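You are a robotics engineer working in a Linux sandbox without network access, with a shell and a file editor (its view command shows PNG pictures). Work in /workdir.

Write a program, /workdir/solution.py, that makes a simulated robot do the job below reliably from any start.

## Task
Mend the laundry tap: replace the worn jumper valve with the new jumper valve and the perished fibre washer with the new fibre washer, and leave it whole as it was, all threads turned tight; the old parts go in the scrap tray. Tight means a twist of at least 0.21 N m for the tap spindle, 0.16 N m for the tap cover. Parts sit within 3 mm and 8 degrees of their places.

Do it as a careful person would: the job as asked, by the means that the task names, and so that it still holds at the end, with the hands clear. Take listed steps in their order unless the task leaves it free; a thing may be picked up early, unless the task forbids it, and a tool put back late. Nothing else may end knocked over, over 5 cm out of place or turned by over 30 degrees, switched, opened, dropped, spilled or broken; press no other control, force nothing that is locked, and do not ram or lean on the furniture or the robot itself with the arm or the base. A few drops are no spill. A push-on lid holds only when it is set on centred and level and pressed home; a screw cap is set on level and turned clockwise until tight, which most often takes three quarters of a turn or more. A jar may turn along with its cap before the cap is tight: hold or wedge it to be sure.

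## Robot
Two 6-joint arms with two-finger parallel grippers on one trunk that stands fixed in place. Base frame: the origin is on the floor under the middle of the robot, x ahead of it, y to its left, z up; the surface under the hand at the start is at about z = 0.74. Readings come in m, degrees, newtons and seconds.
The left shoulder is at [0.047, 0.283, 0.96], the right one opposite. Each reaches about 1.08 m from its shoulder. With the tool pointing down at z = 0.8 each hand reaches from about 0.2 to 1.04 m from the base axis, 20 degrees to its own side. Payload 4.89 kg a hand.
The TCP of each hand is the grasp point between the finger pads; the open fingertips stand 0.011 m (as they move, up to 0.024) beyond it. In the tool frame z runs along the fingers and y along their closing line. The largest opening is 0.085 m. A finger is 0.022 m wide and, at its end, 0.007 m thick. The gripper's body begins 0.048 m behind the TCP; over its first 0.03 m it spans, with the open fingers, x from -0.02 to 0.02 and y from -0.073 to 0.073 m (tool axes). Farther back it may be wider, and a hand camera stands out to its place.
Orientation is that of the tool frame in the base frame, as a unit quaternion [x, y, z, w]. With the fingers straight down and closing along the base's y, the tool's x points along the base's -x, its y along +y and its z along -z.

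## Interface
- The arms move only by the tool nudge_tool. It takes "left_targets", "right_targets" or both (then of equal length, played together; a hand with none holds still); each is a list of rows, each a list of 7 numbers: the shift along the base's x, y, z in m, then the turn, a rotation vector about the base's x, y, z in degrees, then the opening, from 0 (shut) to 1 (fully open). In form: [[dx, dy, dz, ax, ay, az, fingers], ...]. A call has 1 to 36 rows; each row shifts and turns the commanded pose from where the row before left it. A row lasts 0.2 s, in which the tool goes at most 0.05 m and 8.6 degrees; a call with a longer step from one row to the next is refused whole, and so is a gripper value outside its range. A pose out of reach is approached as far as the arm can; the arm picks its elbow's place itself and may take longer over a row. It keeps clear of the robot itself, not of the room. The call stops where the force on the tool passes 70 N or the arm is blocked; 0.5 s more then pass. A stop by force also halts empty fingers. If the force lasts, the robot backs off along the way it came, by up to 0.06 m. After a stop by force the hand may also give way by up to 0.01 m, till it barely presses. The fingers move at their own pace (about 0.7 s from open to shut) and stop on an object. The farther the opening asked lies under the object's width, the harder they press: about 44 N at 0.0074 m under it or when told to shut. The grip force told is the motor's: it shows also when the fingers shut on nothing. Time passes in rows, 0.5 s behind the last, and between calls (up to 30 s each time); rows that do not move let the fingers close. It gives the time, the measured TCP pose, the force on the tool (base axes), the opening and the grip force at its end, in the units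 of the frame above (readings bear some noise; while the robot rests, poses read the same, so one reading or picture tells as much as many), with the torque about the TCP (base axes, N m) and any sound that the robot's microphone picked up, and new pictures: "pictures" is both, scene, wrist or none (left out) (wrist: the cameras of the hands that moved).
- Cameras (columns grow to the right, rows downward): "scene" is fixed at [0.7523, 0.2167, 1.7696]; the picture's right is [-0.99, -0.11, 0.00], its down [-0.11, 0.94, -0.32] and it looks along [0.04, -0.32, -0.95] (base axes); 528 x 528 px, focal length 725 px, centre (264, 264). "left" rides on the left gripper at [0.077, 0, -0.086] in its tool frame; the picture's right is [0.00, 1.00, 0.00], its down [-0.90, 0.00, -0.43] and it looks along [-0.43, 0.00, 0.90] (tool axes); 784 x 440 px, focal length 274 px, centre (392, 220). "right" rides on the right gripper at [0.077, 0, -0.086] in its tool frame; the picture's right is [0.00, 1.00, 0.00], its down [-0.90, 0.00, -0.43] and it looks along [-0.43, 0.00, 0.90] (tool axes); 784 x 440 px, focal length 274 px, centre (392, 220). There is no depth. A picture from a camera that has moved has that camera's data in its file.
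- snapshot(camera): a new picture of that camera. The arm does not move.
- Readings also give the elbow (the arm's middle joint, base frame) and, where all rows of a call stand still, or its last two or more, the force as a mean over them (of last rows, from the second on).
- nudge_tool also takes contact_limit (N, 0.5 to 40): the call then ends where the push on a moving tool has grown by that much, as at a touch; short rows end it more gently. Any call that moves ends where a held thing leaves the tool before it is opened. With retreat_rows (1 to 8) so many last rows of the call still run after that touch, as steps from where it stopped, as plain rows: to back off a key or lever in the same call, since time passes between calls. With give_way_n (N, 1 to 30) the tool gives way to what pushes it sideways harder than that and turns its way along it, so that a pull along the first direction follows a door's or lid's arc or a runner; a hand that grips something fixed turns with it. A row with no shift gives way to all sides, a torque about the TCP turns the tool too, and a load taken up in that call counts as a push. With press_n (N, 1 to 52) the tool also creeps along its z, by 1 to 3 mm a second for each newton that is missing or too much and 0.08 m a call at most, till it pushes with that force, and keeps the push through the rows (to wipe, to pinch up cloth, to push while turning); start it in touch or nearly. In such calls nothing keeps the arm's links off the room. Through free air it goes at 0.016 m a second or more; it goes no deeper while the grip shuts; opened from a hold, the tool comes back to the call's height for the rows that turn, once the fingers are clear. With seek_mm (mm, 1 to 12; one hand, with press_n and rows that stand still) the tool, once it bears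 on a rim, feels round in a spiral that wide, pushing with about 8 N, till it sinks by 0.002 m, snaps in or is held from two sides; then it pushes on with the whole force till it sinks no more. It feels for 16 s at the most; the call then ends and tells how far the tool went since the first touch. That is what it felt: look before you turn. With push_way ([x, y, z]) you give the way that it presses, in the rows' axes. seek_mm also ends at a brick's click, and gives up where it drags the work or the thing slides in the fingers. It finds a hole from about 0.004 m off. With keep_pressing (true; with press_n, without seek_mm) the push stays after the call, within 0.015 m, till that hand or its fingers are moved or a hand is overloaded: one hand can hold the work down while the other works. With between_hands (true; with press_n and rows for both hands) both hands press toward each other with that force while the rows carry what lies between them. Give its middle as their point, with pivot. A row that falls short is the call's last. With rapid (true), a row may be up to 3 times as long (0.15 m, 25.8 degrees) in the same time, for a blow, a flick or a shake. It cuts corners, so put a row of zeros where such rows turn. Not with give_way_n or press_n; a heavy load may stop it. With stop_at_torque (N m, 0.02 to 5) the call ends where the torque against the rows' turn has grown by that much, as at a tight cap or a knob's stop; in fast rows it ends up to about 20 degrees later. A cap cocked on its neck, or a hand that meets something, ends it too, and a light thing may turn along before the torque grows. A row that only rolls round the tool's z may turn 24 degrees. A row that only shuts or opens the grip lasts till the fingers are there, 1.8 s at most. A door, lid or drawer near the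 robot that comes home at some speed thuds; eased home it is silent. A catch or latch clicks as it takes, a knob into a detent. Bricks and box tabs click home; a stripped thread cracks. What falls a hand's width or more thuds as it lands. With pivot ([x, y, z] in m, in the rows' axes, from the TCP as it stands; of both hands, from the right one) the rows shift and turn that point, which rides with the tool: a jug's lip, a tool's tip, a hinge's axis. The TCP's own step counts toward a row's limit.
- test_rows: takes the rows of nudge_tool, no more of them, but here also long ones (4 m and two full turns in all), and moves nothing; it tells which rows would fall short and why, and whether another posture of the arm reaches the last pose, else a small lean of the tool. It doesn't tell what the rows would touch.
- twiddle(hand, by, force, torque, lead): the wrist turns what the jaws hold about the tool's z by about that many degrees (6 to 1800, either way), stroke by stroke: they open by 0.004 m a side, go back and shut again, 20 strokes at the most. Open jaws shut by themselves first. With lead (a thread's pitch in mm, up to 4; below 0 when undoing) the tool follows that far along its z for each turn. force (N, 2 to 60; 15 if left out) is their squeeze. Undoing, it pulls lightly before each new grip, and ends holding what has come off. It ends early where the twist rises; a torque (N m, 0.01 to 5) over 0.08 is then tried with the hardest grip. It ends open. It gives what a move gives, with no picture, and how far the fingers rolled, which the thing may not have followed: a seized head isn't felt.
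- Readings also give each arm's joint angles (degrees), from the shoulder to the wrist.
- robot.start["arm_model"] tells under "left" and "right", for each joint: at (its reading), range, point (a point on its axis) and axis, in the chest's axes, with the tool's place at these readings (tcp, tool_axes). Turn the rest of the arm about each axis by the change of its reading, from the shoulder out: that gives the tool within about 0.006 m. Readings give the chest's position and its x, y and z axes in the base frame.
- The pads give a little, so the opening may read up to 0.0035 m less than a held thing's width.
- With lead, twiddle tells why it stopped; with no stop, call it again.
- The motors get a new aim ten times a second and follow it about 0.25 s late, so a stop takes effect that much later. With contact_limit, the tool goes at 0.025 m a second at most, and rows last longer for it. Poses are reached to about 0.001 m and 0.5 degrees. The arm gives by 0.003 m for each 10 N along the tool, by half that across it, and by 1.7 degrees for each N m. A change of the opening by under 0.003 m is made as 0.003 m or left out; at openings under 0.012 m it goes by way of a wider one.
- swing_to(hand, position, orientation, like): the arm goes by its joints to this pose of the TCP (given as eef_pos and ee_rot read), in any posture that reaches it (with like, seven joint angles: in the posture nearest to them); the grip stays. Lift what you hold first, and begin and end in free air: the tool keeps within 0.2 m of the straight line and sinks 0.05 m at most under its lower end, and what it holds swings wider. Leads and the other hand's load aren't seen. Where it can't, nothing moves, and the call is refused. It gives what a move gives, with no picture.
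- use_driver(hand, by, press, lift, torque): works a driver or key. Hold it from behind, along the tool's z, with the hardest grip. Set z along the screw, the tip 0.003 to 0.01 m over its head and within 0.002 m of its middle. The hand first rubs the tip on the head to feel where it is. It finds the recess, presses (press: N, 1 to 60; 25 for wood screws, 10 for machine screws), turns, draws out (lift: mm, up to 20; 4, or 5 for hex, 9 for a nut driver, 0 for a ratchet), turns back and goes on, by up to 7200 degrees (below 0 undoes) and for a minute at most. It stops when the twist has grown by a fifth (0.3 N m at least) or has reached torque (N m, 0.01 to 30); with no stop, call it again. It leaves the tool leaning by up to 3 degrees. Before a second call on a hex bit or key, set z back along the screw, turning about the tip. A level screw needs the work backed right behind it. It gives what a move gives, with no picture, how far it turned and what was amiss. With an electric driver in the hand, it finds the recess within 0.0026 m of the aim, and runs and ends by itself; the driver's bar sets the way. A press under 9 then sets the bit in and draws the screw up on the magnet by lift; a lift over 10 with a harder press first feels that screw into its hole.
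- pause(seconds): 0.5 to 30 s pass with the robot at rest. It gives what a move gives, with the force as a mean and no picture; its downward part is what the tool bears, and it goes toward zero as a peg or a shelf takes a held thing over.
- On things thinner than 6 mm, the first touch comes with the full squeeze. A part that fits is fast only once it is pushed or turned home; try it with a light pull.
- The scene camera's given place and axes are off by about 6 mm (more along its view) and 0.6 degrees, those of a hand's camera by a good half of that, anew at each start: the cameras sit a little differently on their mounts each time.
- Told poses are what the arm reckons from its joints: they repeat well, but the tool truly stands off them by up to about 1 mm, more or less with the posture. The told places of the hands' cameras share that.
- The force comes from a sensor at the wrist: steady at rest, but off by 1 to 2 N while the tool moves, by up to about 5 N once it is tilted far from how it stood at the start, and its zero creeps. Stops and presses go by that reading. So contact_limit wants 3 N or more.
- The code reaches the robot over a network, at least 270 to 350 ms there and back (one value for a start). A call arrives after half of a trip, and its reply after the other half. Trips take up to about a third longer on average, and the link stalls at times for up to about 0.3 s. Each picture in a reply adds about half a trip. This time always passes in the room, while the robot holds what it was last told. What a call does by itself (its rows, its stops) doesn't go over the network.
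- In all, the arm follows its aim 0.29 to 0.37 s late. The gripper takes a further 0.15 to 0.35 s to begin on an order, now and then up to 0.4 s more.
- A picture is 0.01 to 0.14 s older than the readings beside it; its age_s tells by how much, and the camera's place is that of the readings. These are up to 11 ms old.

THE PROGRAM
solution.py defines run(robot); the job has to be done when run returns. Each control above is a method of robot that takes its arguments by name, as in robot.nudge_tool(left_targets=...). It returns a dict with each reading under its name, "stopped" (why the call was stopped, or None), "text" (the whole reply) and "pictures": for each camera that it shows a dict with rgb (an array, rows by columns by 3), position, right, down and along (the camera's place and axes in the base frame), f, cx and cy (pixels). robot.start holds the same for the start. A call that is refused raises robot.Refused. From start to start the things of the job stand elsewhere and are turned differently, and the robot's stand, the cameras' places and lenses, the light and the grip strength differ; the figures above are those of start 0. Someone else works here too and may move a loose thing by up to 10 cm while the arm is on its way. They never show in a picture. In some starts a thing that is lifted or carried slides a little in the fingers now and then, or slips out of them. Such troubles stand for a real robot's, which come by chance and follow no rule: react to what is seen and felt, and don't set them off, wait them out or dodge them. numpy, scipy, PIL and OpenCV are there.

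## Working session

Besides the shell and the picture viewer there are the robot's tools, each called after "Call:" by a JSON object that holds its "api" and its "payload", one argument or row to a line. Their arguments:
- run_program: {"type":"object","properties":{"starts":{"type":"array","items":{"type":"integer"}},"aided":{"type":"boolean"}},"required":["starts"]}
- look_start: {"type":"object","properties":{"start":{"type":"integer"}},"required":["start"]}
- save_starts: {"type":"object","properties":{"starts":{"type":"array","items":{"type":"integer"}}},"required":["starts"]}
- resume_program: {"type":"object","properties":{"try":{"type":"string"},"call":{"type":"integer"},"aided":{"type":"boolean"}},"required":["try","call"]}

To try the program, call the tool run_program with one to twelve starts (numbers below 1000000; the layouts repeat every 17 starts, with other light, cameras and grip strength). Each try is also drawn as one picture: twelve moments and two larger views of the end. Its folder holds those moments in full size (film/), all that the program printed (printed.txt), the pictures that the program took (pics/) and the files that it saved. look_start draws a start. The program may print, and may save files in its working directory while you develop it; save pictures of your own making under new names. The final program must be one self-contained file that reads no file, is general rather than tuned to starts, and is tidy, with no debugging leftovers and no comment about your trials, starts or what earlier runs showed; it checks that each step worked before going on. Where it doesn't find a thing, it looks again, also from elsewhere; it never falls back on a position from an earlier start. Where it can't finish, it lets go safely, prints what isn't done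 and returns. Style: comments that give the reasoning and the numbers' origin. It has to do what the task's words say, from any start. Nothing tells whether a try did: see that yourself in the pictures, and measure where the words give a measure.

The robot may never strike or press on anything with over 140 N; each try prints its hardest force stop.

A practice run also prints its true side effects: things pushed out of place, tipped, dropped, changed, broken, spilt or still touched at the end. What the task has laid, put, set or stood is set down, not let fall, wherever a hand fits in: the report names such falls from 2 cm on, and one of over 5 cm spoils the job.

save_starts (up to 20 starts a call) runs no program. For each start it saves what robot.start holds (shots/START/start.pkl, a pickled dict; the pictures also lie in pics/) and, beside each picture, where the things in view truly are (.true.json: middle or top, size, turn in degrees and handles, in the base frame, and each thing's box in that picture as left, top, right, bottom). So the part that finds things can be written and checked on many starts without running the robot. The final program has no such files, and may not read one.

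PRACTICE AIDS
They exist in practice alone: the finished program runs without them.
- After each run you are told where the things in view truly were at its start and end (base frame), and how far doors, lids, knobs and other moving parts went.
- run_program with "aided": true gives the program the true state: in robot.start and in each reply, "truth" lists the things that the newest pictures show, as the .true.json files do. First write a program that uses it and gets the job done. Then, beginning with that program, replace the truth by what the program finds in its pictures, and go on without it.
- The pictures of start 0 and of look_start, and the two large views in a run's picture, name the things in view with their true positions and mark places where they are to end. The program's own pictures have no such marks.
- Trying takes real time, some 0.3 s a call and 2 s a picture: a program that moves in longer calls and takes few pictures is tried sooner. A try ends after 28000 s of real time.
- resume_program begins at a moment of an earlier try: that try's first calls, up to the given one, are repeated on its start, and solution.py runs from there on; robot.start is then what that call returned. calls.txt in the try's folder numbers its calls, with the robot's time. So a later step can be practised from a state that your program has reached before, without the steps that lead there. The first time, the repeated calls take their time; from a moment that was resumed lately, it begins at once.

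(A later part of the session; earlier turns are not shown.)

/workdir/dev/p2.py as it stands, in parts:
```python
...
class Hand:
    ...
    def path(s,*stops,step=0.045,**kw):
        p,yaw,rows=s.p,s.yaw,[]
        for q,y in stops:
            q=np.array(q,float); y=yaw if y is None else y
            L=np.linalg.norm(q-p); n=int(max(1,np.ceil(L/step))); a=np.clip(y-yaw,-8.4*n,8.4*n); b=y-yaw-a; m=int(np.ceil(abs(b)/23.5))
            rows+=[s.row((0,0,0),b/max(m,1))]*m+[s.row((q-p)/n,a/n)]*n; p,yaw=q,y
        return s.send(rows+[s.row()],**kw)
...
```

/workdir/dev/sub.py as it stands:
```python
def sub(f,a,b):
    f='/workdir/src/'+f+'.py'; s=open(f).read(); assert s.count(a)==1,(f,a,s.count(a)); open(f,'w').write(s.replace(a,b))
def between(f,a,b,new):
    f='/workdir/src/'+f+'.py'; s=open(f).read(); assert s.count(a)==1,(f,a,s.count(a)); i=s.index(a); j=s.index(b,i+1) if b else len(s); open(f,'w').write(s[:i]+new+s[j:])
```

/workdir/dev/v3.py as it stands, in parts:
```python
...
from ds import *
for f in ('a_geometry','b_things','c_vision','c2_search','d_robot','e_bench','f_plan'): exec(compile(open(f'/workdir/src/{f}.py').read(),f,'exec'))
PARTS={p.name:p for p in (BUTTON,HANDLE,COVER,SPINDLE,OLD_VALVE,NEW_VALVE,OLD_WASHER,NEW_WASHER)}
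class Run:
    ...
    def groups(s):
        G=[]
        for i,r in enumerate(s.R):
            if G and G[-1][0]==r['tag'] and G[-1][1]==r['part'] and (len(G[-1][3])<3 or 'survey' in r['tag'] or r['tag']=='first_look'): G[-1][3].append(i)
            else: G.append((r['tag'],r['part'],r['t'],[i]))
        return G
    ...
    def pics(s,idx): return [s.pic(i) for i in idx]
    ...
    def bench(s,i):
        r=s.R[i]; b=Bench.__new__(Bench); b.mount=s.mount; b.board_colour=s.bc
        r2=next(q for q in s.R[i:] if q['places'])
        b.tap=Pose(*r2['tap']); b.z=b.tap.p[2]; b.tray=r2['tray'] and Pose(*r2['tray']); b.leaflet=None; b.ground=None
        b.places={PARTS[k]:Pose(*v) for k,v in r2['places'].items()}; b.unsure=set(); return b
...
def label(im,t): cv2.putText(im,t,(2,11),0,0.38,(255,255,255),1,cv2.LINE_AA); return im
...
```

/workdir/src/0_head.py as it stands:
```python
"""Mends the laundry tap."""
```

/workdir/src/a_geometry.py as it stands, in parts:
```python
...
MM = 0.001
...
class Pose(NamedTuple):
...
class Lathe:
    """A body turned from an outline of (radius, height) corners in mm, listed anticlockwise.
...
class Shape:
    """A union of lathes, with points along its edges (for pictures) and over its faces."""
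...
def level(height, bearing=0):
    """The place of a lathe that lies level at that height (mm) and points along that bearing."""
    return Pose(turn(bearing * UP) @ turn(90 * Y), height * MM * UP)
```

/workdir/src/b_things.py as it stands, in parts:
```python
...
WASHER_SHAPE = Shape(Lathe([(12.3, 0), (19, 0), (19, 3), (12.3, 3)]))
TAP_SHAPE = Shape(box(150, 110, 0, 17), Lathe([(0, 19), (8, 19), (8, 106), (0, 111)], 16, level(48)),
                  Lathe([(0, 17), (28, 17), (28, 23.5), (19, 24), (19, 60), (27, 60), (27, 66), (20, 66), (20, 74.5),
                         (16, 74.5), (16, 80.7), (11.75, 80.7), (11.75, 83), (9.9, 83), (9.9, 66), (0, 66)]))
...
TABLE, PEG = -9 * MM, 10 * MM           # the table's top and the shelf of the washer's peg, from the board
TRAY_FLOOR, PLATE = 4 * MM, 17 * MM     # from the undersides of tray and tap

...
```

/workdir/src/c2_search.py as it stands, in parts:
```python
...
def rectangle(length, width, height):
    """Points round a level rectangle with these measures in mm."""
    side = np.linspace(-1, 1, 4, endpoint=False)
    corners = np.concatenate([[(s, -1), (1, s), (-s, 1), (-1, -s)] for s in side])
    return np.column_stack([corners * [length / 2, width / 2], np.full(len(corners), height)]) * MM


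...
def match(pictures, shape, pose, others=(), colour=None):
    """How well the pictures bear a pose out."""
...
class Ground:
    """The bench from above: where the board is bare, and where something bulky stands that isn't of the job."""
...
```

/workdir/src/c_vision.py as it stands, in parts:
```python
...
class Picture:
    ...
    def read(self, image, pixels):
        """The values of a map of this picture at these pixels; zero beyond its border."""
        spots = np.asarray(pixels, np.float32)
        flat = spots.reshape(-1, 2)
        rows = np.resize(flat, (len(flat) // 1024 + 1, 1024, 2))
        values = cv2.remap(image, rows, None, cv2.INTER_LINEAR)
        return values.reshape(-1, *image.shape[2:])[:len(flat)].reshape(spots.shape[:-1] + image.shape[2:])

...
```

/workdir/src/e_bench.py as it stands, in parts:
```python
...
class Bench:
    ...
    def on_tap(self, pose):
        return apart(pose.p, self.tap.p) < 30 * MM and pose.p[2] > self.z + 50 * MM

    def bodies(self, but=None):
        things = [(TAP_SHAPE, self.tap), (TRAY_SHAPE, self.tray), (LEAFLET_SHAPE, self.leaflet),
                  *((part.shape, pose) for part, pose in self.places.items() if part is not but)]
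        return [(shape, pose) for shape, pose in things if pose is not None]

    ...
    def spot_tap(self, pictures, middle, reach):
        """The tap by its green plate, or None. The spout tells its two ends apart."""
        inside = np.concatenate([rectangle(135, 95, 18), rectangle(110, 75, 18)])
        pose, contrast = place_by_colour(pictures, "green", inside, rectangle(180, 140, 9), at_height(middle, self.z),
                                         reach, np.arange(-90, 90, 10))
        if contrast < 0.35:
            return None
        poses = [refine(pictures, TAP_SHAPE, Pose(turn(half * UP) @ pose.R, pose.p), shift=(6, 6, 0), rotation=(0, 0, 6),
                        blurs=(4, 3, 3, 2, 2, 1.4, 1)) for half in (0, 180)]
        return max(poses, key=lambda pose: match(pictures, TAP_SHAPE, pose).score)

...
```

View /tmp/m.png

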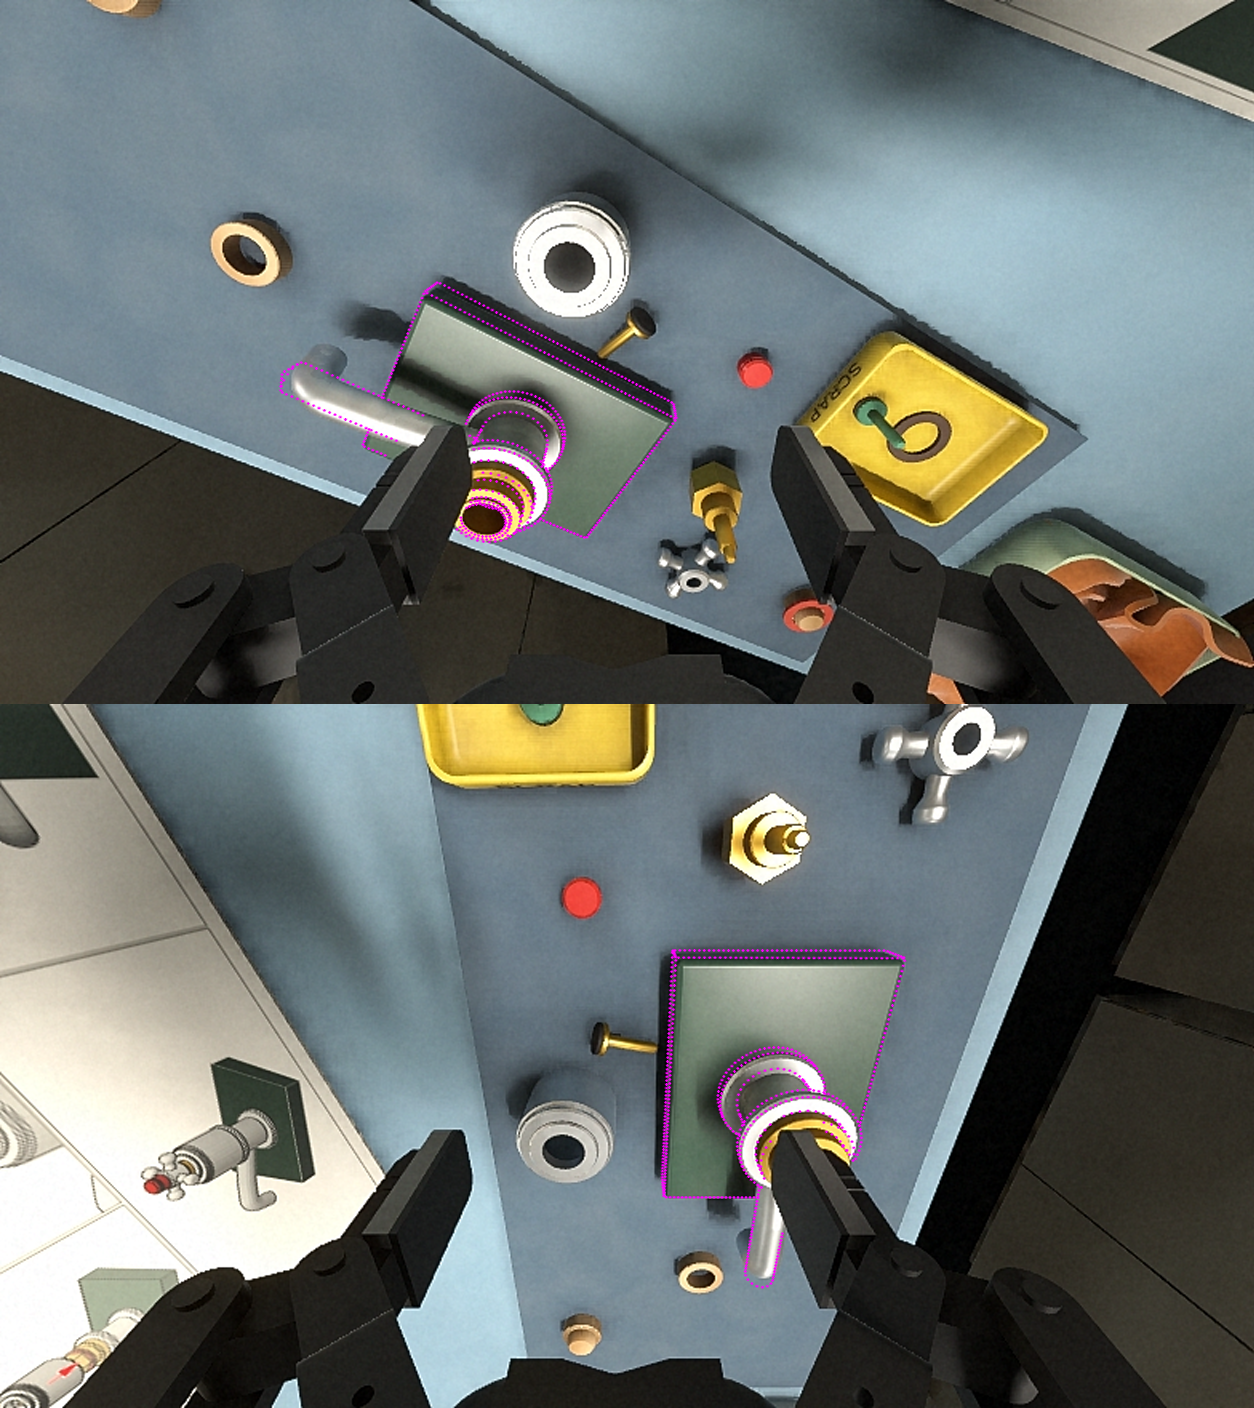

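```bash
cd /workdir; cat > /tmp/t8.py <<'E'
exec(open('/workdir/dev/v3.py').read())
D=[]
for name in ['032_start205','032_start206','032_start214','032_start218','032_start220','033_start246']:
    r=Run(name)
    for tag,pn,t,idx in r.groups():
        if tag=='look_closely' and len(idx)==3 and pn in('perished fibre washer',):
            b=r.bench(idx[0]); D.append((b,r.pics(idx))); break
    G=r.groups(); b=r.bench(G[2][3][-1]); D.append((b,r.pics(G[2][3][::2])))
def ev(l,others=True):
    sh=Shape(*l); out=[]
    for b,P in D:
        m=match(P,sh,b.tap,b.bodies()); out.append((m.edges,m.outline*m.edges))
    return np.mean(out,0)
for top in (17,19,20,21,22,23):
    print(top,[ (c,h,ev([Lathe([(0,0),(h,0)]+([(h,top-c),(h-c,top)] if c else [(h,top)])+[(0,top)],4,longer=(20,0))]).round(2).tolist()) for c in (0,1,2) for h in (54,55)])
E
sed -i 's/b.bodies()); out/[(s,p) for s,p in b.bodies() if s is not TAP_SHAPE]+[(Shape(*TAP_SHAPE.lathes[1:]),b.tap)]); out/' /tmp/t8.py; python /tmp/t8.py
```

```text
17 [(0, 54, [0.39, 802.33]), (0, 55, [0.52, 1074.98]), (1, 54, [0.41, 1537.34]), (1, 55, [0.43, 1644.58]), (2, 54, [0.38, 1382.04]), (2, 55, [0.46, 1720.75])]
19 [(0, 54, [0.43, 895.8]), (0, 55, [0.49, 1030.39]), (1, 54, [0.43, 1612.94]), (1, 55, [0.47, 1805.27]), (2, 54, [0.42, 1574.9]), (2, 55, [0.49, 1852.1])]
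20 [(0, 54, [0.45, 928.62]), (0, 55, [0.43, 921.31]), (1, 54, [0.45, 1680.79]), (1, 55, [0.46, 1777.86]), (2, 54, [0.44, 1646.89]), (2, 55, [0.49, 1875.58])]
21 [(0, 54, [0.43, 899.33]), (0, 55, [0.38, 813.93]), (1, 54, [0.45, 1728.42]), (1, 55, [0.42, 1639.38]), (2, 54, [0.46, 1717.59]), (2, 55, [0.47, 1830.36])]
22 [(0, 54, [0.4, 845.57]), (0, 55, [0.35, 733.98]), (1, 54, [0.44, 1674.35]), (1, 55, [0.38, 1478.1]), (2, 54, [0.47, 1771.89]), (2, 55, [0.44, 1696.61])]
23 [(0, 54, [0.38, 804.77]), (0, 55, [0.32, 679.49]), (1, 54, [0.41, 1562.56]), (1, 55, [0.35, 1357.2]), (2, 54, [0.46, 1747.94]), (2, 55, [0.39, 1531.39])]
```

```bash
cd /workdir; cat >> /tmp/t8.py <<'E'
print()
plate=Lathe([(0,0),(55,0),(55,19),(52.5,22),(0,22)],4,longer=(20,0))
def ev2(sh):
    out=[]
    for b,P in D:
        m=match(P,sh,b.tap,[(s,p) for s,p in b.bodies() if s is not TAP_SHAPE]); out.append((m.edges,m.outline*(m.edges-0.25)))
    out=np.array(out); return out.mean(0).round(3).tolist()+[out[:,0].min().round(2)]
print('old',ev2(TAP_SHAPE))
spout=Lathe([(0, 19), (8, 19), (8, 106), (0, 111)], 16, level(48))
def body(fr,fz,nr): return Lathe([(0,22),(fr,22),(fr,fz),(nr,fz+0.5),(nr,60),(27, 60), (27, 66), (20, 66), (20, 74.5),(16, 74.5), (16, 80.7), (11.75, 80.7), (11.75, 83), (9.9, 83), (9.9, 66), (0, 66)])
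for fr in (27,28,29):
    print(fr,[(fz,ev2(Shape(plate,spout,body(fr,fz,19)))) for fz in (23.5,25,26,27,28)])
for x in (99,102,105):
  print(x,[(z,ev2(Shape(plate,spout,body(28,26,19),Lathe([(0,z),(8,z),(8,48),(0,48)],16,Pose(p=x*MM*X))))) for z in (14,20,26,32)])
E
sed -i 's/^for top in.*/for top in ():/' /tmp/t8.py; python /tmp/t8.py
```

```text
old [0.46, 1054.925, np.float64(0.39)]
27 [(23.5, [0.465, 1448.883, np.float64(0.36)]), (25, [0.466, 1452.06, np.float64(0.37)]), (26, [0.468, 1466.228, np.float64(0.37)]), (27, [0.47, 1482.886, np.float64(0.37)]), (28, [0.47, 1489.368, np.float64(0.37)])]
28 [(23.5, [0.463, 1441.329, np.float64(0.38)]), (25, [0.465, 1460.8, np.float64(0.38)]), (26, [0.466, 1462.596, np.float64(0.38)]), (27, [0.465, 1458.969, np.float64(0.38)]), (28, [0.464, 1451.149, np.float64(0.38)])]
29 [(23.5, [0.446, 1329.972, np.float64(0.36)]), (25, [0.451, 1362.39, np.float64(0.37)]), (26, [0.454, 1386.377, np.float64(0.37)]), (27, [0.457, 1409.19, np.float64(0.37)]), (28, [0.458, 1417.593, np.float64(0.37)])]
99 [(14, [0.461, 1450.204, np.float64(0.37)]), (20, [0.462, 1454.438, np.float64(0.37)]), (26, [0.462, 1453.384, np.float64(0.37)]), (32, [0.463, 1455.392, np.float64(0.37)])]
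102 [(14, [0.458, 1441.294, np.float64(0.37)]), (20, [0.459, 1443.671, np.float64(0.37)]), (26, [0.46, 1449.158, np.float64(0.37)]), (32, [0.46, 1447.237, np.float64(0.37)])]
105 [(14, [0.455, 1426.809, np.float64(0.37)]), (20, [0.456, 1433.065, np.float64(0.37)]), (26, [0.456, 1429.562, np.float64(0.37)]), (32, [0.456, 1429.871, np.float64(0.37)])]
```

```bash
cd /workdir; cat > /tmp/ed.py <<'E'
exec(open('/workdir/dev/sub.py').read())
between('b_things','TAP_SHAPE = Shape(','TRAY_SHAPE','''TAP_SHAPE = Shape(Lathe([(0, 0), (55, 0), (55, 19), (52.5, 22), (0, 22)], 4, longer=(20, 0)),      # plate
                  Lathe([(0, 19), (8, 19), (8, 106), (0, 111)], 16, level(48)),                     # spout
                  Lathe([(0, 22), (27.5, 22), (27.5, 27), (19, 27.5), (19, 60), (27, 60), (27, 66), (20, 66), (20, 74.5),
                         (16, 74.5), (16, 80.7), (11.75, 80.7), (11.75, 83), (9.9, 83), (9.9, 66), (0, 66)]))
''')
sub('b_things','TRAY_FLOOR, PLATE = 4 * MM, 17 * MM','TRAY_FLOOR, PLATE = 4 * MM, 22 * MM')
sub('e_bench','rectangle(135, 95, 18), rectangle(110, 75, 18)','rectangle(135, 95, 22), rectangle(110, 75, 22)')
E
python /tmp/ed.py; cat > /tmp/t9.py <<'E'
exec(open('/workdir/dev/v3.py').read())
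ims=[]
for name in sorted(os.path.basename(d) for d in glob.glob('runs/03[23]_*')):
    try: r=Run(name)
    except Exception as e: continue
    G=r.groups(); b=r.bench(G[2][3][-1]); sv=r.pics(G[1][3]); b.places={p:q for p,q in b.places.items() if b.on_tap(q)}
    g=Ground(sv,b.tap,b.bodies()); m=(g.room>0).astype(np.uint8)
    im=np.dstack([m*120,m*120,m*120+(g.clear==0)*120]).astype(np.uint8)
    rect=cv2.minAreaRect(cv2.findNonZero(m)); cv2.polylines(im,[cv2.boxPoints(rect).round().astype(np.int32)],True,(255,0,0),1)
    c=g.points[0,0,:2]+np.array(rect[0][::-1])*g.STEP-b.tap.p[:2]
    print(name,np.round(c/MM),np.round(np.array(rect[1])*3),round(rect[2],1)); ims.append(label(im,name[4:]))
while len(ims)%8: ims.append(ims[0]*0)
Image.fromarray(np.vstack([np.hstack(ims[i:i+8]) for i in range(0,len(ims),8)])).save('/tmp/m.png')
E
python /tmp/t9.py
```

```text
032_start205 [-48. -27.] [537. 270.] 90.0
032_start206 [-49. -26.] [273. 537.] 0.0
032_start212 [-49. -25.] [537. 273.] 90.0
032_start213 [-48. -27.] [537. 270.] 90.0
032_start214 [-48. -25.] [273. 537.] 0.0
032_start216 [-48. -26.] [537. 273.] 90.0
032_start218 [-48. -27.] [537. 270.] 90.0
032_start219 [-48. -24.] [537. 270.] 90.0
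032_start220 [-49. -26.] [273. 537.] 0.0
032_start230 [-49. -26.] [537. 273.] 90.0
033_start240 [-49. -26.] [273. 537.] 0.0
033_start241 [-48. -25.] [537. 273.] 90.0
033_start242 [-49. -26.] [273. 537.] 0.0
033_start243 [-49. -27.] [270. 537.] 0.0
033_start244 [-48. -26.] [537. 273.] 90.0
033_start245 [-49. -26.] [273. 537.] -0.0
033_start246 [-48. -26.] [537. 273.] 90.0
033_start247 [-49. -27.] [537. 270.] 90.0
033_start248 [-49. -26.] [537. 273.] 90.0
033_start249 [-49. -25.] [537. 273.] 90.0
033_start250 [-49. -27.] [270. 537.] 0.0
033_start251 [-47. -26.] [534. 273.] 90.0
```

View /tmp/m.png

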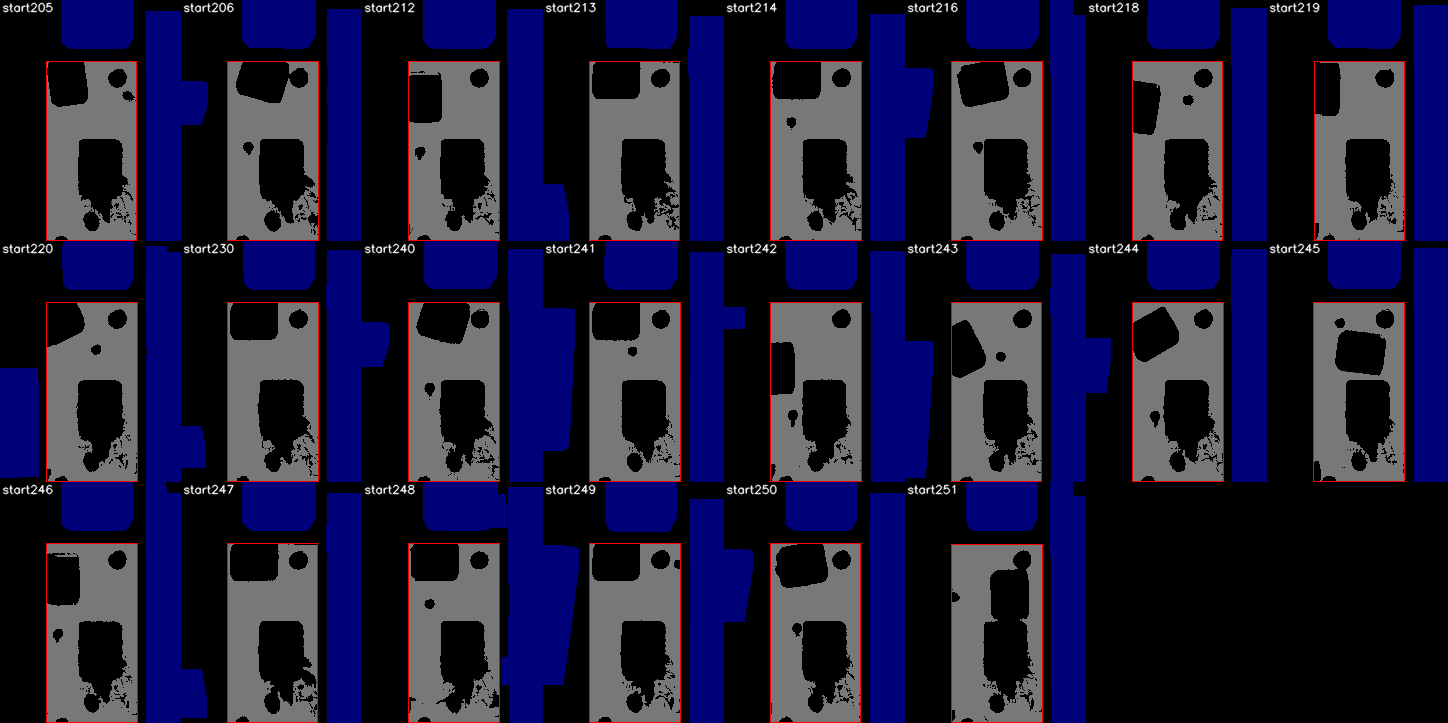

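```bash
cd /workdir; cat > /tmp/t10.py <<'E'
import re,glob,sys,numpy as np,collections
T=collections.defaultdict(list)
for f in sum((glob.glob('runs/%s*/log.txt'%a) for a in sys.argv[1:]),[]):
    for l in open(f):
        m=re.search(r'seen\? (True|False) (.*?) \[(.*?)\] at \[(.*?)\] tilt (\d+).*ERR \[(.*?)\] true tilt (\d+)',l)
        if m:
            v=list(map(float,m[3].split())); e=np.linalg.norm(list(map(float,m[6].split())))
            dt=abs(int(m[5])-int(m[7])); 
            if 'washer' in m[2] or 'handle' in m[2]: dt=min(dt,abs(180-int(m[5])-int(m[7])))
            T[m[2]].append((e<4 and dt<15,e>25,v[1],v[3],v[0],m[1]=='True',f[5:-8]+' '+m[4]))
for k,a in T.items():
    g=[x for x in a if x[0]]; b=[x for x in a if x[1]]
    print(k,len(g),len(b)); 
    print('  true, least edges',sorted((x[2],x[3]) for x in g)[:5],' least colour',sorted((x[3],x[2]) for x in g)[:5])
    print('  false, best',sorted(((round(min(x[2]/0.33,x[3]/0.3),2),x[2],x[3],x[4],x[6]) for x in b))[::-1][:4])
E
python /tmp/t10.py 030 032 033
```

```text
fibre washer 140 2
  true, least edges [(0.51, 0.89), (0.54, 0.86), (0.54, 0.86), (0.56, 0.85), (0.56, 0.85)]  least colour [(0.57, 0.61), (0.58, 0.61), (0.83, 0.65), (0.84, 0.66), (0.85, 0.56)]
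  false, best [(0.0, 0.31, 0.0, 1080.36, '033_start240 -264.0 48.5 8.3'), (0.0, 0.29, 0.0, 1116.62, '033_start240 -264.5 50.2 11.4')]
jumper valve 229 137
  true, least edges [(0.36, 0.6), (0.37, 0.56), (0.37, 0.57), (0.38, 0.54), (0.38, 0.77)]  least colour [(0.4, 0.42), (0.4, 0.42), (0.4, 0.61), (0.41, 0.54), (0.42, 0.56)]
  false, best [(1.91, 0.63, 1.0, 63.45, '033_start247 -218.5 -58.3 -0.8'), (1.45, 0.48, 0.61, 381.11, '033_start248 -134.7 -95.1 5.5'), (1.18, 0.39, 0.44, 233.78, '033_start242 -467.1 102.1 28.5'), (1.15, 0.38, 0.67, 211.56, '032_start214 -468.0 79.1 24.0')]
tap button 124 9
  true, least edges [(0.5, 0.96), (0.5, 0.96), (0.5, 0.98), (0.51, 0.96), (0.51, 0.98)]  least colour [(0.58, 0.71), (0.58, 0.73), (0.59, 0.68), (0.59, 0.69), (0.59, 0.7)]
  false, best [(0.0, 0.38, 0.0, 325.89, '033_start241 -1.0 2.4 138.2'), (0.0, 0.17, 0.0, 456.81, '033_start241 -3.7 0.9 136.3'), (0.0, 0.06, 0.0, 335.76, '032_start214 -100.5 -85.6 8.7'), (0.0, 0.04, 0.0, 289.34, '033_start251 -98.0 -96.4 3.4')]
cross handle 150 19
  true, least edges [(0.36, 0.83), (0.37, 0.79), (0.37, 0.96), (0.37, 0.96), (0.38, 0.84)]  least colour [(0.68, 0.41), (0.68, 0.43), (0.7, 0.43), (0.71, 0.42), (0.71, 0.42)]
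  false, best [(0.73, 0.24, 0.85, 393.71, '033_start243 -206.5 -252.6 4.1'), (0.67, 0.22, 0.99, 686.92, '033_start246 124.6 -253.1 9.1'), (0.63, 0.22, 0.19, 872.28, '033_start250 146.6 -28.8 5.6'), (0.47, 0.23, 0.14, 925.85, '033_start246 146.9 -23.9 5.9')]
tap cover 122 27
  true, least edges [(0.48, 0.9), (0.49, 0.69), (0.49, 0.81), (0.5, 0.63), (0.5, 0.63)]  least colour [(0.32, 0.56), (0.38, 0.56), (0.55, 0.57), (0.57, 0.57), (0.59, 0.56)]
  false, best [(0.64, 0.21, 0.41, 1273.71, '033_start247 -386.8 106.2 41.1'), (0.5, 0.18, 0.15, 1255.03, '033_start251 152.7 -26.7 36.6'), (0.48, 0.16, 0.22, 1344.08, '030_start21 242.5 -108.0 38.4'), (0.48, 0.16, 0.15, 3139.99, '033_start251 0.3 0.1 67.3')]
tap spindle 127 20
  true, least edges [(0.2, 0.87), (0.4, 0.67), (0.45, 0.68), (0.46, 0.71), (0.46, 0.71)]  least colour [(0.61, 0.56), (0.67, 0.4), (0.68, 0.45), (0.71, 0.46), (0.71, 0.46)]
  false, best [(1.21, 0.4, 0.64, 1005.9, '033_start248 -66.1 -50.8 57.3'), (1.12, 0.37, 0.79, 1125.88, '033_start248 -65.8 -50.7 59.4'), (1.12, 0.37, 0.79, 1125.88, '033_start248 -65.8 -50.7 59.4'), (0.91, 0.3, 0.61, 1320.28, '033_start248 -172.7 22.6 12.8')]
worn jumper valve 85 9
  true, least edges [(0.38, 0.81), (0.4, 0.83), (0.41, 0.82), (0.42, 0.88), (0.43, 0.82)]  least colour [(0.6, 0.56), (0.63, 0.57), (0.63, 0.57), (0.63, 0.57), (0.76, 0.44)]
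  false, best [(0.91, 0.3, 0.39, 199.8, '033_start249 -250.1 -66.4 8.3'), (0.0, 0.33, 0.0, 299.18, '033_start249 -307.7 -25.5 3.9'), (0.0, 0.23, 0.0, 551.78, '033_start244 -6.3 0.2 91.7'), (0.0, 0.22, 0.0, 445.97, '033_start249 -224.8 -135.6 14.4')]
perished fibre washer 83 24
  true, least edges [(0.53, 0.89), (0.54, 0.88), (0.54, 0.88), (0.54, 0.88), (0.54, 0.91)]  least colour [(0.87, 0.59), (0.88, 0.54), (0.88, 0.54), (0.88, 0.54), (0.88, 0.55)]
  false, best [(1.3, 0.43, 0.41, 678.29, '033_start245 160.1 -26.2 -0.1'), (1.12, 0.37, 0.44, 667.14, '033_start242 233.7 -115.5 3.9'), (1.12, 0.37, 0.4, 823.32, '033_start245 234.8 -114.3 2.8'), (1.09, 0.36, 0.4, 829.28, '033_start245 228.5 -115.2 7.9')]
```

```bash
cd /workdir; show(){ echo "== $1"; awk -v p="$2" -v n=$3 '$0~p&&!f{f=1} f&&n-->0' runs/033_start$1/log.txt | grep -v "follow\|stroke" | cut -c1-170; }; grep -n "134.7 -95.1" runs/033_start248/log.txt | cut -c1-170; show 248 "FORCED DROP..'tap spi" 30; for s in 240 242 243 244 246 249 250 251; do echo == $s;  grep -A22 "FORCED" runs/033_start$s/log.txt | awk '/FORCED/{print $3,$4,$5,$6;n=0} /found/&&n++<1{print}' | cut -c1-130; done
```

```text
12:  72.9    seen? True jumper valve [381.11 0.48 1346.82 0.61] at [-134.7 -95.1 5.5] tilt 171 yaw 59 ERR [-1.1 -2.4 -30.0] true tilt 0
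== 248
 661.0 FORCED DROP ('tap spindle', 'on') [-66.1 -50.7 203.0] yaw 150 F [0.1 0.0 -0.3] Tz 0.01 w 34.0
Setback: forced drop of tap spindle
 662.7 recover [-66.1 -50.7 203.0] yaw 150 F [0.1 0.1 -0.1] Tz 0.00 w 0.0
 666.8    feel False [-65.6 -50.6 232.6] yaw 150 F [0.9 0.4 -0.5] Tz -0.01 w 12.1
 680.6    seen? False tap spindle [1301.32 0.03 5263.01 0.00] at [-170.5 -134.1 0.5] tilt 4 yaw 152 ERR [-106.9 -83.7 -21.5] true tilt 0
 680.6    seen? False tap spindle [1503.61 0.06 6295.23 0.36] at [-217.4 -108.5 61.1] tilt 110 yaw 111 ERR [-121.2 -68.4 -6.7] true tilt 0
 708.6 stock tray ('[0.558 -0.249 0.749]', 0) leaflet ('[0.696 -0.433 0.740]', 2) cpu 2.7
 708.6    seen? True tap spindle [1005.90 0.40 2220.36 0.64] at [-66.1 -50.8 57.3] tilt 173 yaw 60 ERR [-0.9 -4.8 -32.3] true tilt 0
 708.6    seen? False tap spindle [737.55 0.27 1069.79 0.03] at [173.0 -26.2 -15.1] tilt 29 yaw -141 ERR [222.4 25.0 -41.3] true tilt 0
 731.5    seen? True tap spindle [1125.88 0.37 4168.26 0.79] at [-65.8 -50.7 59.4] tilt 178 yaw 61 ERR [0.5 -1.6 -30.5] true tilt 0
 731.5    seen? True tap spindle [1125.88 0.37 4168.26 0.79] at [-65.8 -50.7 59.4] tilt 178 yaw 61 ERR [0.5 -1.6 -30.5] true tilt 0
 731.5 found tap spindle at [-65.6 -51.1 59.9] tilt 180 yaw -120 ERR [0.4 -0.9 -30.0] true tilt 0 cpu 26.6
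 731.5 plan grip [-73.7 -46.5 50.5] yaw -30 lean [-27 -47] pitch 126 open 45 place [-169.7 32.7 26.0] yaw -60 lean [31 18] tilt 90
 751.8    still True brass tol 4 near 122 best 122
 756.5    feel False [-73.6 -46.9 51.0] yaw -30 F [1.4 0.2 -0.5] Tz -0.06 w 45.2
 758.6    closed [-73.7 -46.8 51.2] yaw -30 F [1.7 0.0 2.3] Tz -0.05 w 28.4
 760.9    feel False [-73.9 -46.8 75.7] yaw -30 F [1.2 0.1 -2.4] Tz -0.08 w 28.4
 768.4    feel True [-169.5 32.8 25.5] yaw -60 F [-0.3 -0.6 1.7] Tz -0.02 w 28.4
 781.9    seen? False tap spindle [1313.90 0.09 4791.92 0.46] at [-166.1 24.3 15.2] tilt 88 yaw -151 ERR [-8.7 29.2 2.5] true tilt 90
 781.9    seen? False tap spindle [1320.28 0.30 4614.75 0.61] at [-172.7 22.6 12.8] tilt 90 yaw 165 ERR [-16.5 26.8 -0.8] true tilt 90
 808.7 stock tray ('[0.557 -0.248 0.749]', 0) leaflet ('[0.692 -0.433 0.740]', 2) cpu 2.5
 808.7    seen? True tap spindle [1123.15 0.45 2007.78 0.68] at [-192.4 53.8 14.5] tilt 90 yaw 31 ERR [-0.9 -0.0 0.4] true tilt 90
 808.7    seen? False tap spindle [642.74 0.28 1303.90 0.04] at [145.0 -25.8 22.4] tilt 135 yaw 151 ERR [342.5 -44.7 -15.4] true tilt 90
 829.8    seen? True tap spindle [1326.11 0.46 4405.90 0.71] at [-191.3 53.2 12.8] tilt 89 yaw 30 ERR [0.1 -0.8 -0.8] true tilt 90
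 829.8    seen? True tap spindle [1325.87 0.46 4409.48 0.71] at [-191.4 53.2 12.9] tilt 90 yaw -37 ERR [0.1 -0.7 -0.9] true tilt 90
 829.8 found tap spindle at [-191.2 53.1 14.5] tilt 90 yaw -69 ERR [0.1 -0.9 0.6] true tilt 90 cpu 21.7
 829.8 plan grip [-178.2 31.1 25.0] yaw 121 lean [36 21] pitch 48 open 49 place [-144.5 -117.0 25.6] yaw 0 lean [0 48] tilt 0
 844.1    still True brass tol 4 near 11 best 11
 851.9    feel False [-177.7 31.0 25.7] yaw 120 F [-0.2 -0.1 0.9] Tz -0.01 w 50.0
 857.5    closed [-178.8 31.3 24.7] yaw 121 F [0.6 -0.1 0.8] Tz 0.00 w 32.8
== 240
DROP ('tap button', 'off')
 135.2 found tap button at [-0.7 -0.5 137.0] tilt 6 yaw 59 ERR [0.1 -0.2 -1.0] true tilt 0 cpu 2.5
DROP ('fibre washer', 'on')
 747.7 found fibre washer at [-188.0 35.7 -0.0] tilt 0 yaw 0 ERR [0.3 0.7 0.6] true tilt 0 cpu 5.6
== 242
DROP ('tap cover', 'off')
 332.7 found tap cover at [-132.0 18.6 0.0] tilt 0 yaw 0 ERR [0.1 -0.4 -0.1] true tilt 0 cpu 14.4
DROP ('perished fibre washer',
 627.4 found perished fibre washer at [-28.7 -36.2 20.2] tilt 2 yaw -60 ERR [0.4 -0.2 -1.4] true tilt 180 cpu 10.7
== 243
DROP ('tap spindle', 'off')
 447.5 found tap spindle at [-122.5 29.9 0.0] tilt 0 yaw 32 ERR [0.7 -0.6 0.3] true tilt 0 cpu 30.0
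DROP ('cross handle', 'on')
1028.5 found cross handle at [-100.6 -196.8 -12.2] tilt 2 yaw 118 ERR [-0.1 -1.1 -2.9] true tilt 0 cpu 52.8
== 244
DROP ('tap spindle', 'off')
 444.0 found tap spindle at [-230.0 31.3 14.6] tilt 89 yaw -177 ERR [-0.5 1.1 -0.5] true tilt 90 cpu 27.3
DROP ('worn jumper valve',
 698.4 found worn jumper valve at [-86.6 -27.3 -0.0] tilt 0 yaw 0 ERR [-1.1 0.1 -0.8] true tilt 0 cpu 8.8
== 246
DROP ('cross handle', 'off')
 249.0 found cross handle at [-61.3 -3.4 19.4] tilt 2 yaw -0 ERR [-0.4 0.8 -2.7] true tilt 180 cpu 82.9
DROP ('jumper valve', 'on')
 772.6 found jumper valve at [-30.0 -95.5 9.7] tilt 101 yaw -104 ERR [-1.1 1.0 0.2] true tilt 101 cpu 11.1
== 249
DROP ('worn jumper valve',
 504.5 found worn jumper valve at [-255.5 -63.5 12.3] tilt 100 yaw 174 ERR [0.3 -0.7 -0.1] true tilt 101 cpu 16.1
DROP ('tap cover', 'on')
 927.1 found tap cover at [-0.1 -0.1 72.0] tilt 0 yaw 0 ERR [0.0 -0.8 0.7] true tilt 0 cpu 23.9
== 250
DROP ('tap cover', 'on')
 823.7 found tap cover at [-8.7 -92.6 0.0] tilt 0 yaw -0 ERR [0.2 -0.0 0.2] true tilt 0 cpu 18.7
DROP ('cross handle', 'on')
1053.0 found cross handle at [-121.0 -40.6 -0.0] tilt 0 yaw -1 ERR [-0.1 -0.1 0.2] true tilt 0 cpu 52.2
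== 251
DROP ('tap cover', 'off')
 345.9 found tap cover at [-187.8 -93.7 -0.0] tilt 0 yaw 0 ERR [0.7 0.7 0.6] true tilt 0 cpu 14.5
DROP ('tap button', 'on')
1117.0 found tap button at [-92.0 -200.2 -9.0] tilt 0 yaw 0 ERR [0.5 0.2 0.6] true tilt 0 cpu 6.5
```

```bash
cd /workdir; ls; ls dev src; wc -l src/*; cat build.sh; cat dev/hook.py; cat dev/extra.py
```

```text
build.sh
dev
pics
runs
shots
solution.py
src
start0
dev:
base.py
cal.pkl
cam.py
ds.py
e1.py
e10.py
e11.py
e12.py
e13.py
e14.py
e2.py
e3.py
e4.py
e5.py
e6.py
e7.py
e8.py
e9.py
extra.py
hook.py
layouts.pkl
mont.py
p1.py
p2.py
poses.pkl
shapes0.py
sub.py
t_big.py
t_gr.py
t_plan.py
t_small.py
tomo.py
v2.py
v3.py
vt.py

src:
0_head.py
a_geometry.py
b_things.py
c2_search.py
c_vision.py
d_robot.py
e_bench.py
f_plan.py
g_job.py
    1 src/0_head.py
  178 src/a_geometry.py
   75 src/b_things.py
  222 src/c2_search.py
  205 src/c_vision.py
  132 src/d_robot.py
  317 src/e_bench.py
  194 src/f_plan.py
  316 src/g_job.py
 1640 total
#!/bin/sh
# ./build.sh        -> final program;  ./build.sh dev -> with logging hooks
cd /workdir; cat src/0_head.py src/a_geometry.py src/b_things.py src/c_vision.py src/c2_search.py src/d_robot.py src/e_bench.py src/f_plan.py src/g_job.py > solution.py
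[ "$1" = dev ] && cat dev/hook.py >> solution.py
python -c "import ast;ast.parse(open('/workdir/solution.py').read())" && wc -l solution.py


# ======================= DEV HOOKS (not in the final program)
import os as _os, sys as _sys, pickle as _pickle, time as _time, traceback as _tb
_START=int(_os.getcwd().split('start')[-1].split('_')[0]) if 'start' in _os.getcwd() else -1
_REC=[]; _TRUTH={}; _J=None
def _t(): return _J.hand.reply['time_s']
def _f(v,n=1): return '['+' '.join('%.*f'%(n,x) for x in np.ravel(v))+']'
def _log(*a): print('%6.1f'%_t(),*a)
def _wrap(cls,name,after=None,before=None):
    old=getattr(cls,name) if cls else globals()[name]
    def new(*a,**k):
        if before: before(*a,**k)
        t0=_time.process_time(); r=old(*a,**k)
        if after: after(r,_time.process_time()-t0,*a,**k)
        return r
    if cls: setattr(cls,name,new)
    else: globals()[name]=new
class _Robot:
    def __init__(s,r): s._r=r
    def __getattr__(s,k): return getattr(s._r,k)
    def snapshot(s,camera):
        r=s._r.snapshot(camera=camera); h=_J.hand
        for t in r.get('truth',[]): _TRUTH[t['name']]=t
        st=[f.name for f in _tb.extract_stack()]; tag='/'.join(n for n in st if n in('first_look','survey','look_closely','find_tray','take','fit','set_down'))
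        pic=dict(r['pictures'][camera]); pic['rgb']=None
        _REC.append(dict(tag=tag,pic=pic,truth=r.get('truth',[]),p=h.pose.p,R=h['ee_rot'],w=h['opening'],t=_t(),cam=camera,part=_PART[0],
            mount=tuple(_J.bench.mount),bc=_J.bench.board_colour,tap=_J.bench.tap and tuple(_J.bench.tap),tray=_J.bench.tray and tuple(_J.bench.tray),
            places={p.name:tuple(q) for p,q in _J.bench.places.items()}))
        return r
_PART=[None]
def _err(part,pose):
    t=_TRUTH.get(part.name)
    s='at %s tilt %.0f yaw %.0f'%(_f((pose.p-_J.bench.tap.p)/MM),pose.tilt,pose.yaw)
    return s+(' ERR %s true tilt %d'%(_f((pose(part.shape.middle)-t['centre'])/MM),t['tilt']) if t else '')
def _hand(): h=_J.hand; return '%s yaw %.0f F %s Tz %.2f w %.1f'%(_f((h.pose.p-_J.bench.tap.p)/MM),h.yaw,_f(h['force']),h['wrist_torque'][2],h['opening']/MM)
_wrap(Job,'achieve',before=lambda s,part,done,step:(_log('=====',step.__name__,part.name),_PART.__setitem__(0,part.name)))
_wrap(Bench,'seen_in',lambda r,dt,s,P,part,pose,*a:pose is not None and _log('   seen?',r,part.name,_f(match(P,part.shape,pose,s.bodies(part),part.colour),2),_err(part,pose)))
_wrap(Bench,'find',lambda r,dt,s,part:_log('found',part.name,_err(part,r),'cpu %.1f'%dt))
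_wrap(Bench,'find_tray',lambda r,dt,s:_log('tray',_f((r.p-s.tap.p)/MM),'%.0f'%r.yaw,_TRUTH.get('scrap tray') and _f((r.p-_TRUTH['scrap tray']['centre'])/MM)))
_wrap(Bench,'spot_tap',lambda r,dt,s,*a:_log('spot_tap',r and (_f(r.p,4),round(r.yaw,1)),'cpu %.1f'%dt))
_wrap(Bench,'take_stock',lambda r,dt,s,*a:_log('stock tray',s.tray and (_f(s.tray.p,3),round(s.tray.yaw)),'leaflet',s.leaflet and (_f(s.leaflet.p,3),round(s.leaflet.yaw)),'cpu %.1f'%dt))
_wrap(Bench,'feel_button',lambda r,dt,s:_log('button top %.4f'%r))
_wrap(Bench,'move_tap',before=lambda s,p:_log('TAP MOVED',_f((p.p-s.tap.p)/MM),'%.1f'%(p.yaw-s.tap.yaw)))
def _ft(s,P):
    o=s.bodies()[1:]; t=refine(P,TAP_SHAPE,s.tap,o,(3,3,0),(0,0,3)); _log('   follow',_f((t.p-s.tap.p)[:2]/MM),'%.1f'%(t.yaw-s.tap.yaw),'%.2f'%match(P,TAP_SHAPE,t,o).edges)
_wrap(Bench,'follow_tap',before=_ft)
_wrap(None,'calibrated',lambda r,dt,*a:_log('calibrated',_f(r[0].p/MM),_f(r[1].p,4),'%.1f'%r[1].yaw,'%.2f'%r[2].edges))
def _st(r,dt,picture,shape,pose,tolerance,others=(),colour=None):
    sc=shift_scores(picture, shape, pose, 24, others, colour); sh=np.arange(-24, 25, 2) * picture.camera.inverse()(pose(shape.middle))[2] / picture.f
    _log('   still',r,colour,'tol %.0f near %.0f best %.0f'%(tolerance/MM,sc[np.hypot(sh[:, None], sh) <= tolerance].max(),sc.max()))
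_wrap(None,'is_still_at',_st)
def _g(g): y,l=yaw_and_lean(g.R); return '%s yaw %.0f lean %s'%(_f((g.p-_J.bench.tap.p)/MM),y,_f(l[:2],0))
_wrap(Job,'carry',before=lambda s,part,r:r and _log('plan grip',_g(r[0].tool),'pitch',r[0].pitch,'open %.0f'%(r[0].opening/MM),'place',_g(r[1]),'tilt %.0f'%(r[1]@r[0].held).tilt))
_wrap(Job,'close_on',lambda r,dt,s,*a:_log('   closed',_hand()))
_wrap(Job,'stroke',lambda r,dt,s,*a,**k:_log('   stroke',r,_hand()))
_wrap(Job,'screw_tight',lambda r,dt,s,*a:_log('tight',_hand()))
_wrap(Job,'pull_off',lambda r,dt,s,*a:_log('pulled',_hand()))
_wrap(Hand,'feel',lambda r,dt,s,*a,**k:_log('   feel',r,_hand()))
def _sent(r,dt,s,rows,**k):
    ex=[l for l in s.reply['text'].split('\n') if l and not l.startswith(('left','right','chest','time','stopped','pictures'))]
    if 'press_n' in k or ex: _log('   sent',k,(s.reply['stopped'] or '')[31:80],_hand() if _J.bench.tap else '',ex)
_wrap(Hand,'send',_sent)
_wrap(Job,'recover',before=lambda s:_log('recover',s.bench.tap and _hand()))
def run(robot):
    global _J
    so=_sys.stdout; _sys.stdout=open('log.txt','w',buffering=1)
    try:
        r=_Robot(robot); _J=Job(r)
        if _os.path.exists('/workdir/dev/extra.py'): exec(open('/workdir/dev/extra.py').read(),globals())
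        _J.run(); _log('cpu total %.0f'%_time.process_time())
    except Exception: print('CRASH',_tb.format_exc())
    finally:
        _pickle.dump(_REC,open('rec.pkl','wb')); _sys.stdout.close(); _sys.stdout=so
        L=open('log.txt').read().split('\n'); print('\n'.join(l[:150] for l in L if l.startswith(('Setback','Stopped','The tap','CRASH')))[-600:])
# development only: lets chosen parts fall on their way, to test the recovery
_rng=np.random.default_rng(_START)
_CARRIES=[(p.name,'off') for p in (BUTTON,HANDLE,COVER,SPINDLE,OLD_VALVE,OLD_WASHER)]+[(p.name,'on') for p in FITTING]
_DROPS={_CARRIES[_START%12],_CARRIES[(_START*5+7)%12]}
_old_travel=Bench.travel
def _travel(s,goal):
    if _J.carried:
        part,grip=_J.carried; key=(part.name,'on' if apart(goal.p,s.tap.p)<0.01 else 'off')
        if key in _DROPS:
            _DROPS.discard(key); h=s.hand; here=h.pose; f=_rng.choice([0,_rng.uniform(0.1,0.9),1],p=[0.2,0.6,0.2])
            z=max(s.high,goal.p[2]); mid=here.p+f*(goal.p-here.p)
            low=min(here.p[2],goal.p[2]) if (f==0 and key[1]=='on') or (f==1 and key[1]=='off') else z
            _old_travel(s,Pose(here.R if f<0.5 else goal.R,at_height(mid,_rng.uniform(low+0.02,z) if low<z else z)))
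            h.jaws(grip.width+5*MM); _log('FORCED DROP',key,_hand()); h.jaws(0)
            raise Setback('forced drop of '+part.name)
    _old_travel(s,goal)
Bench.travel=_travel
```

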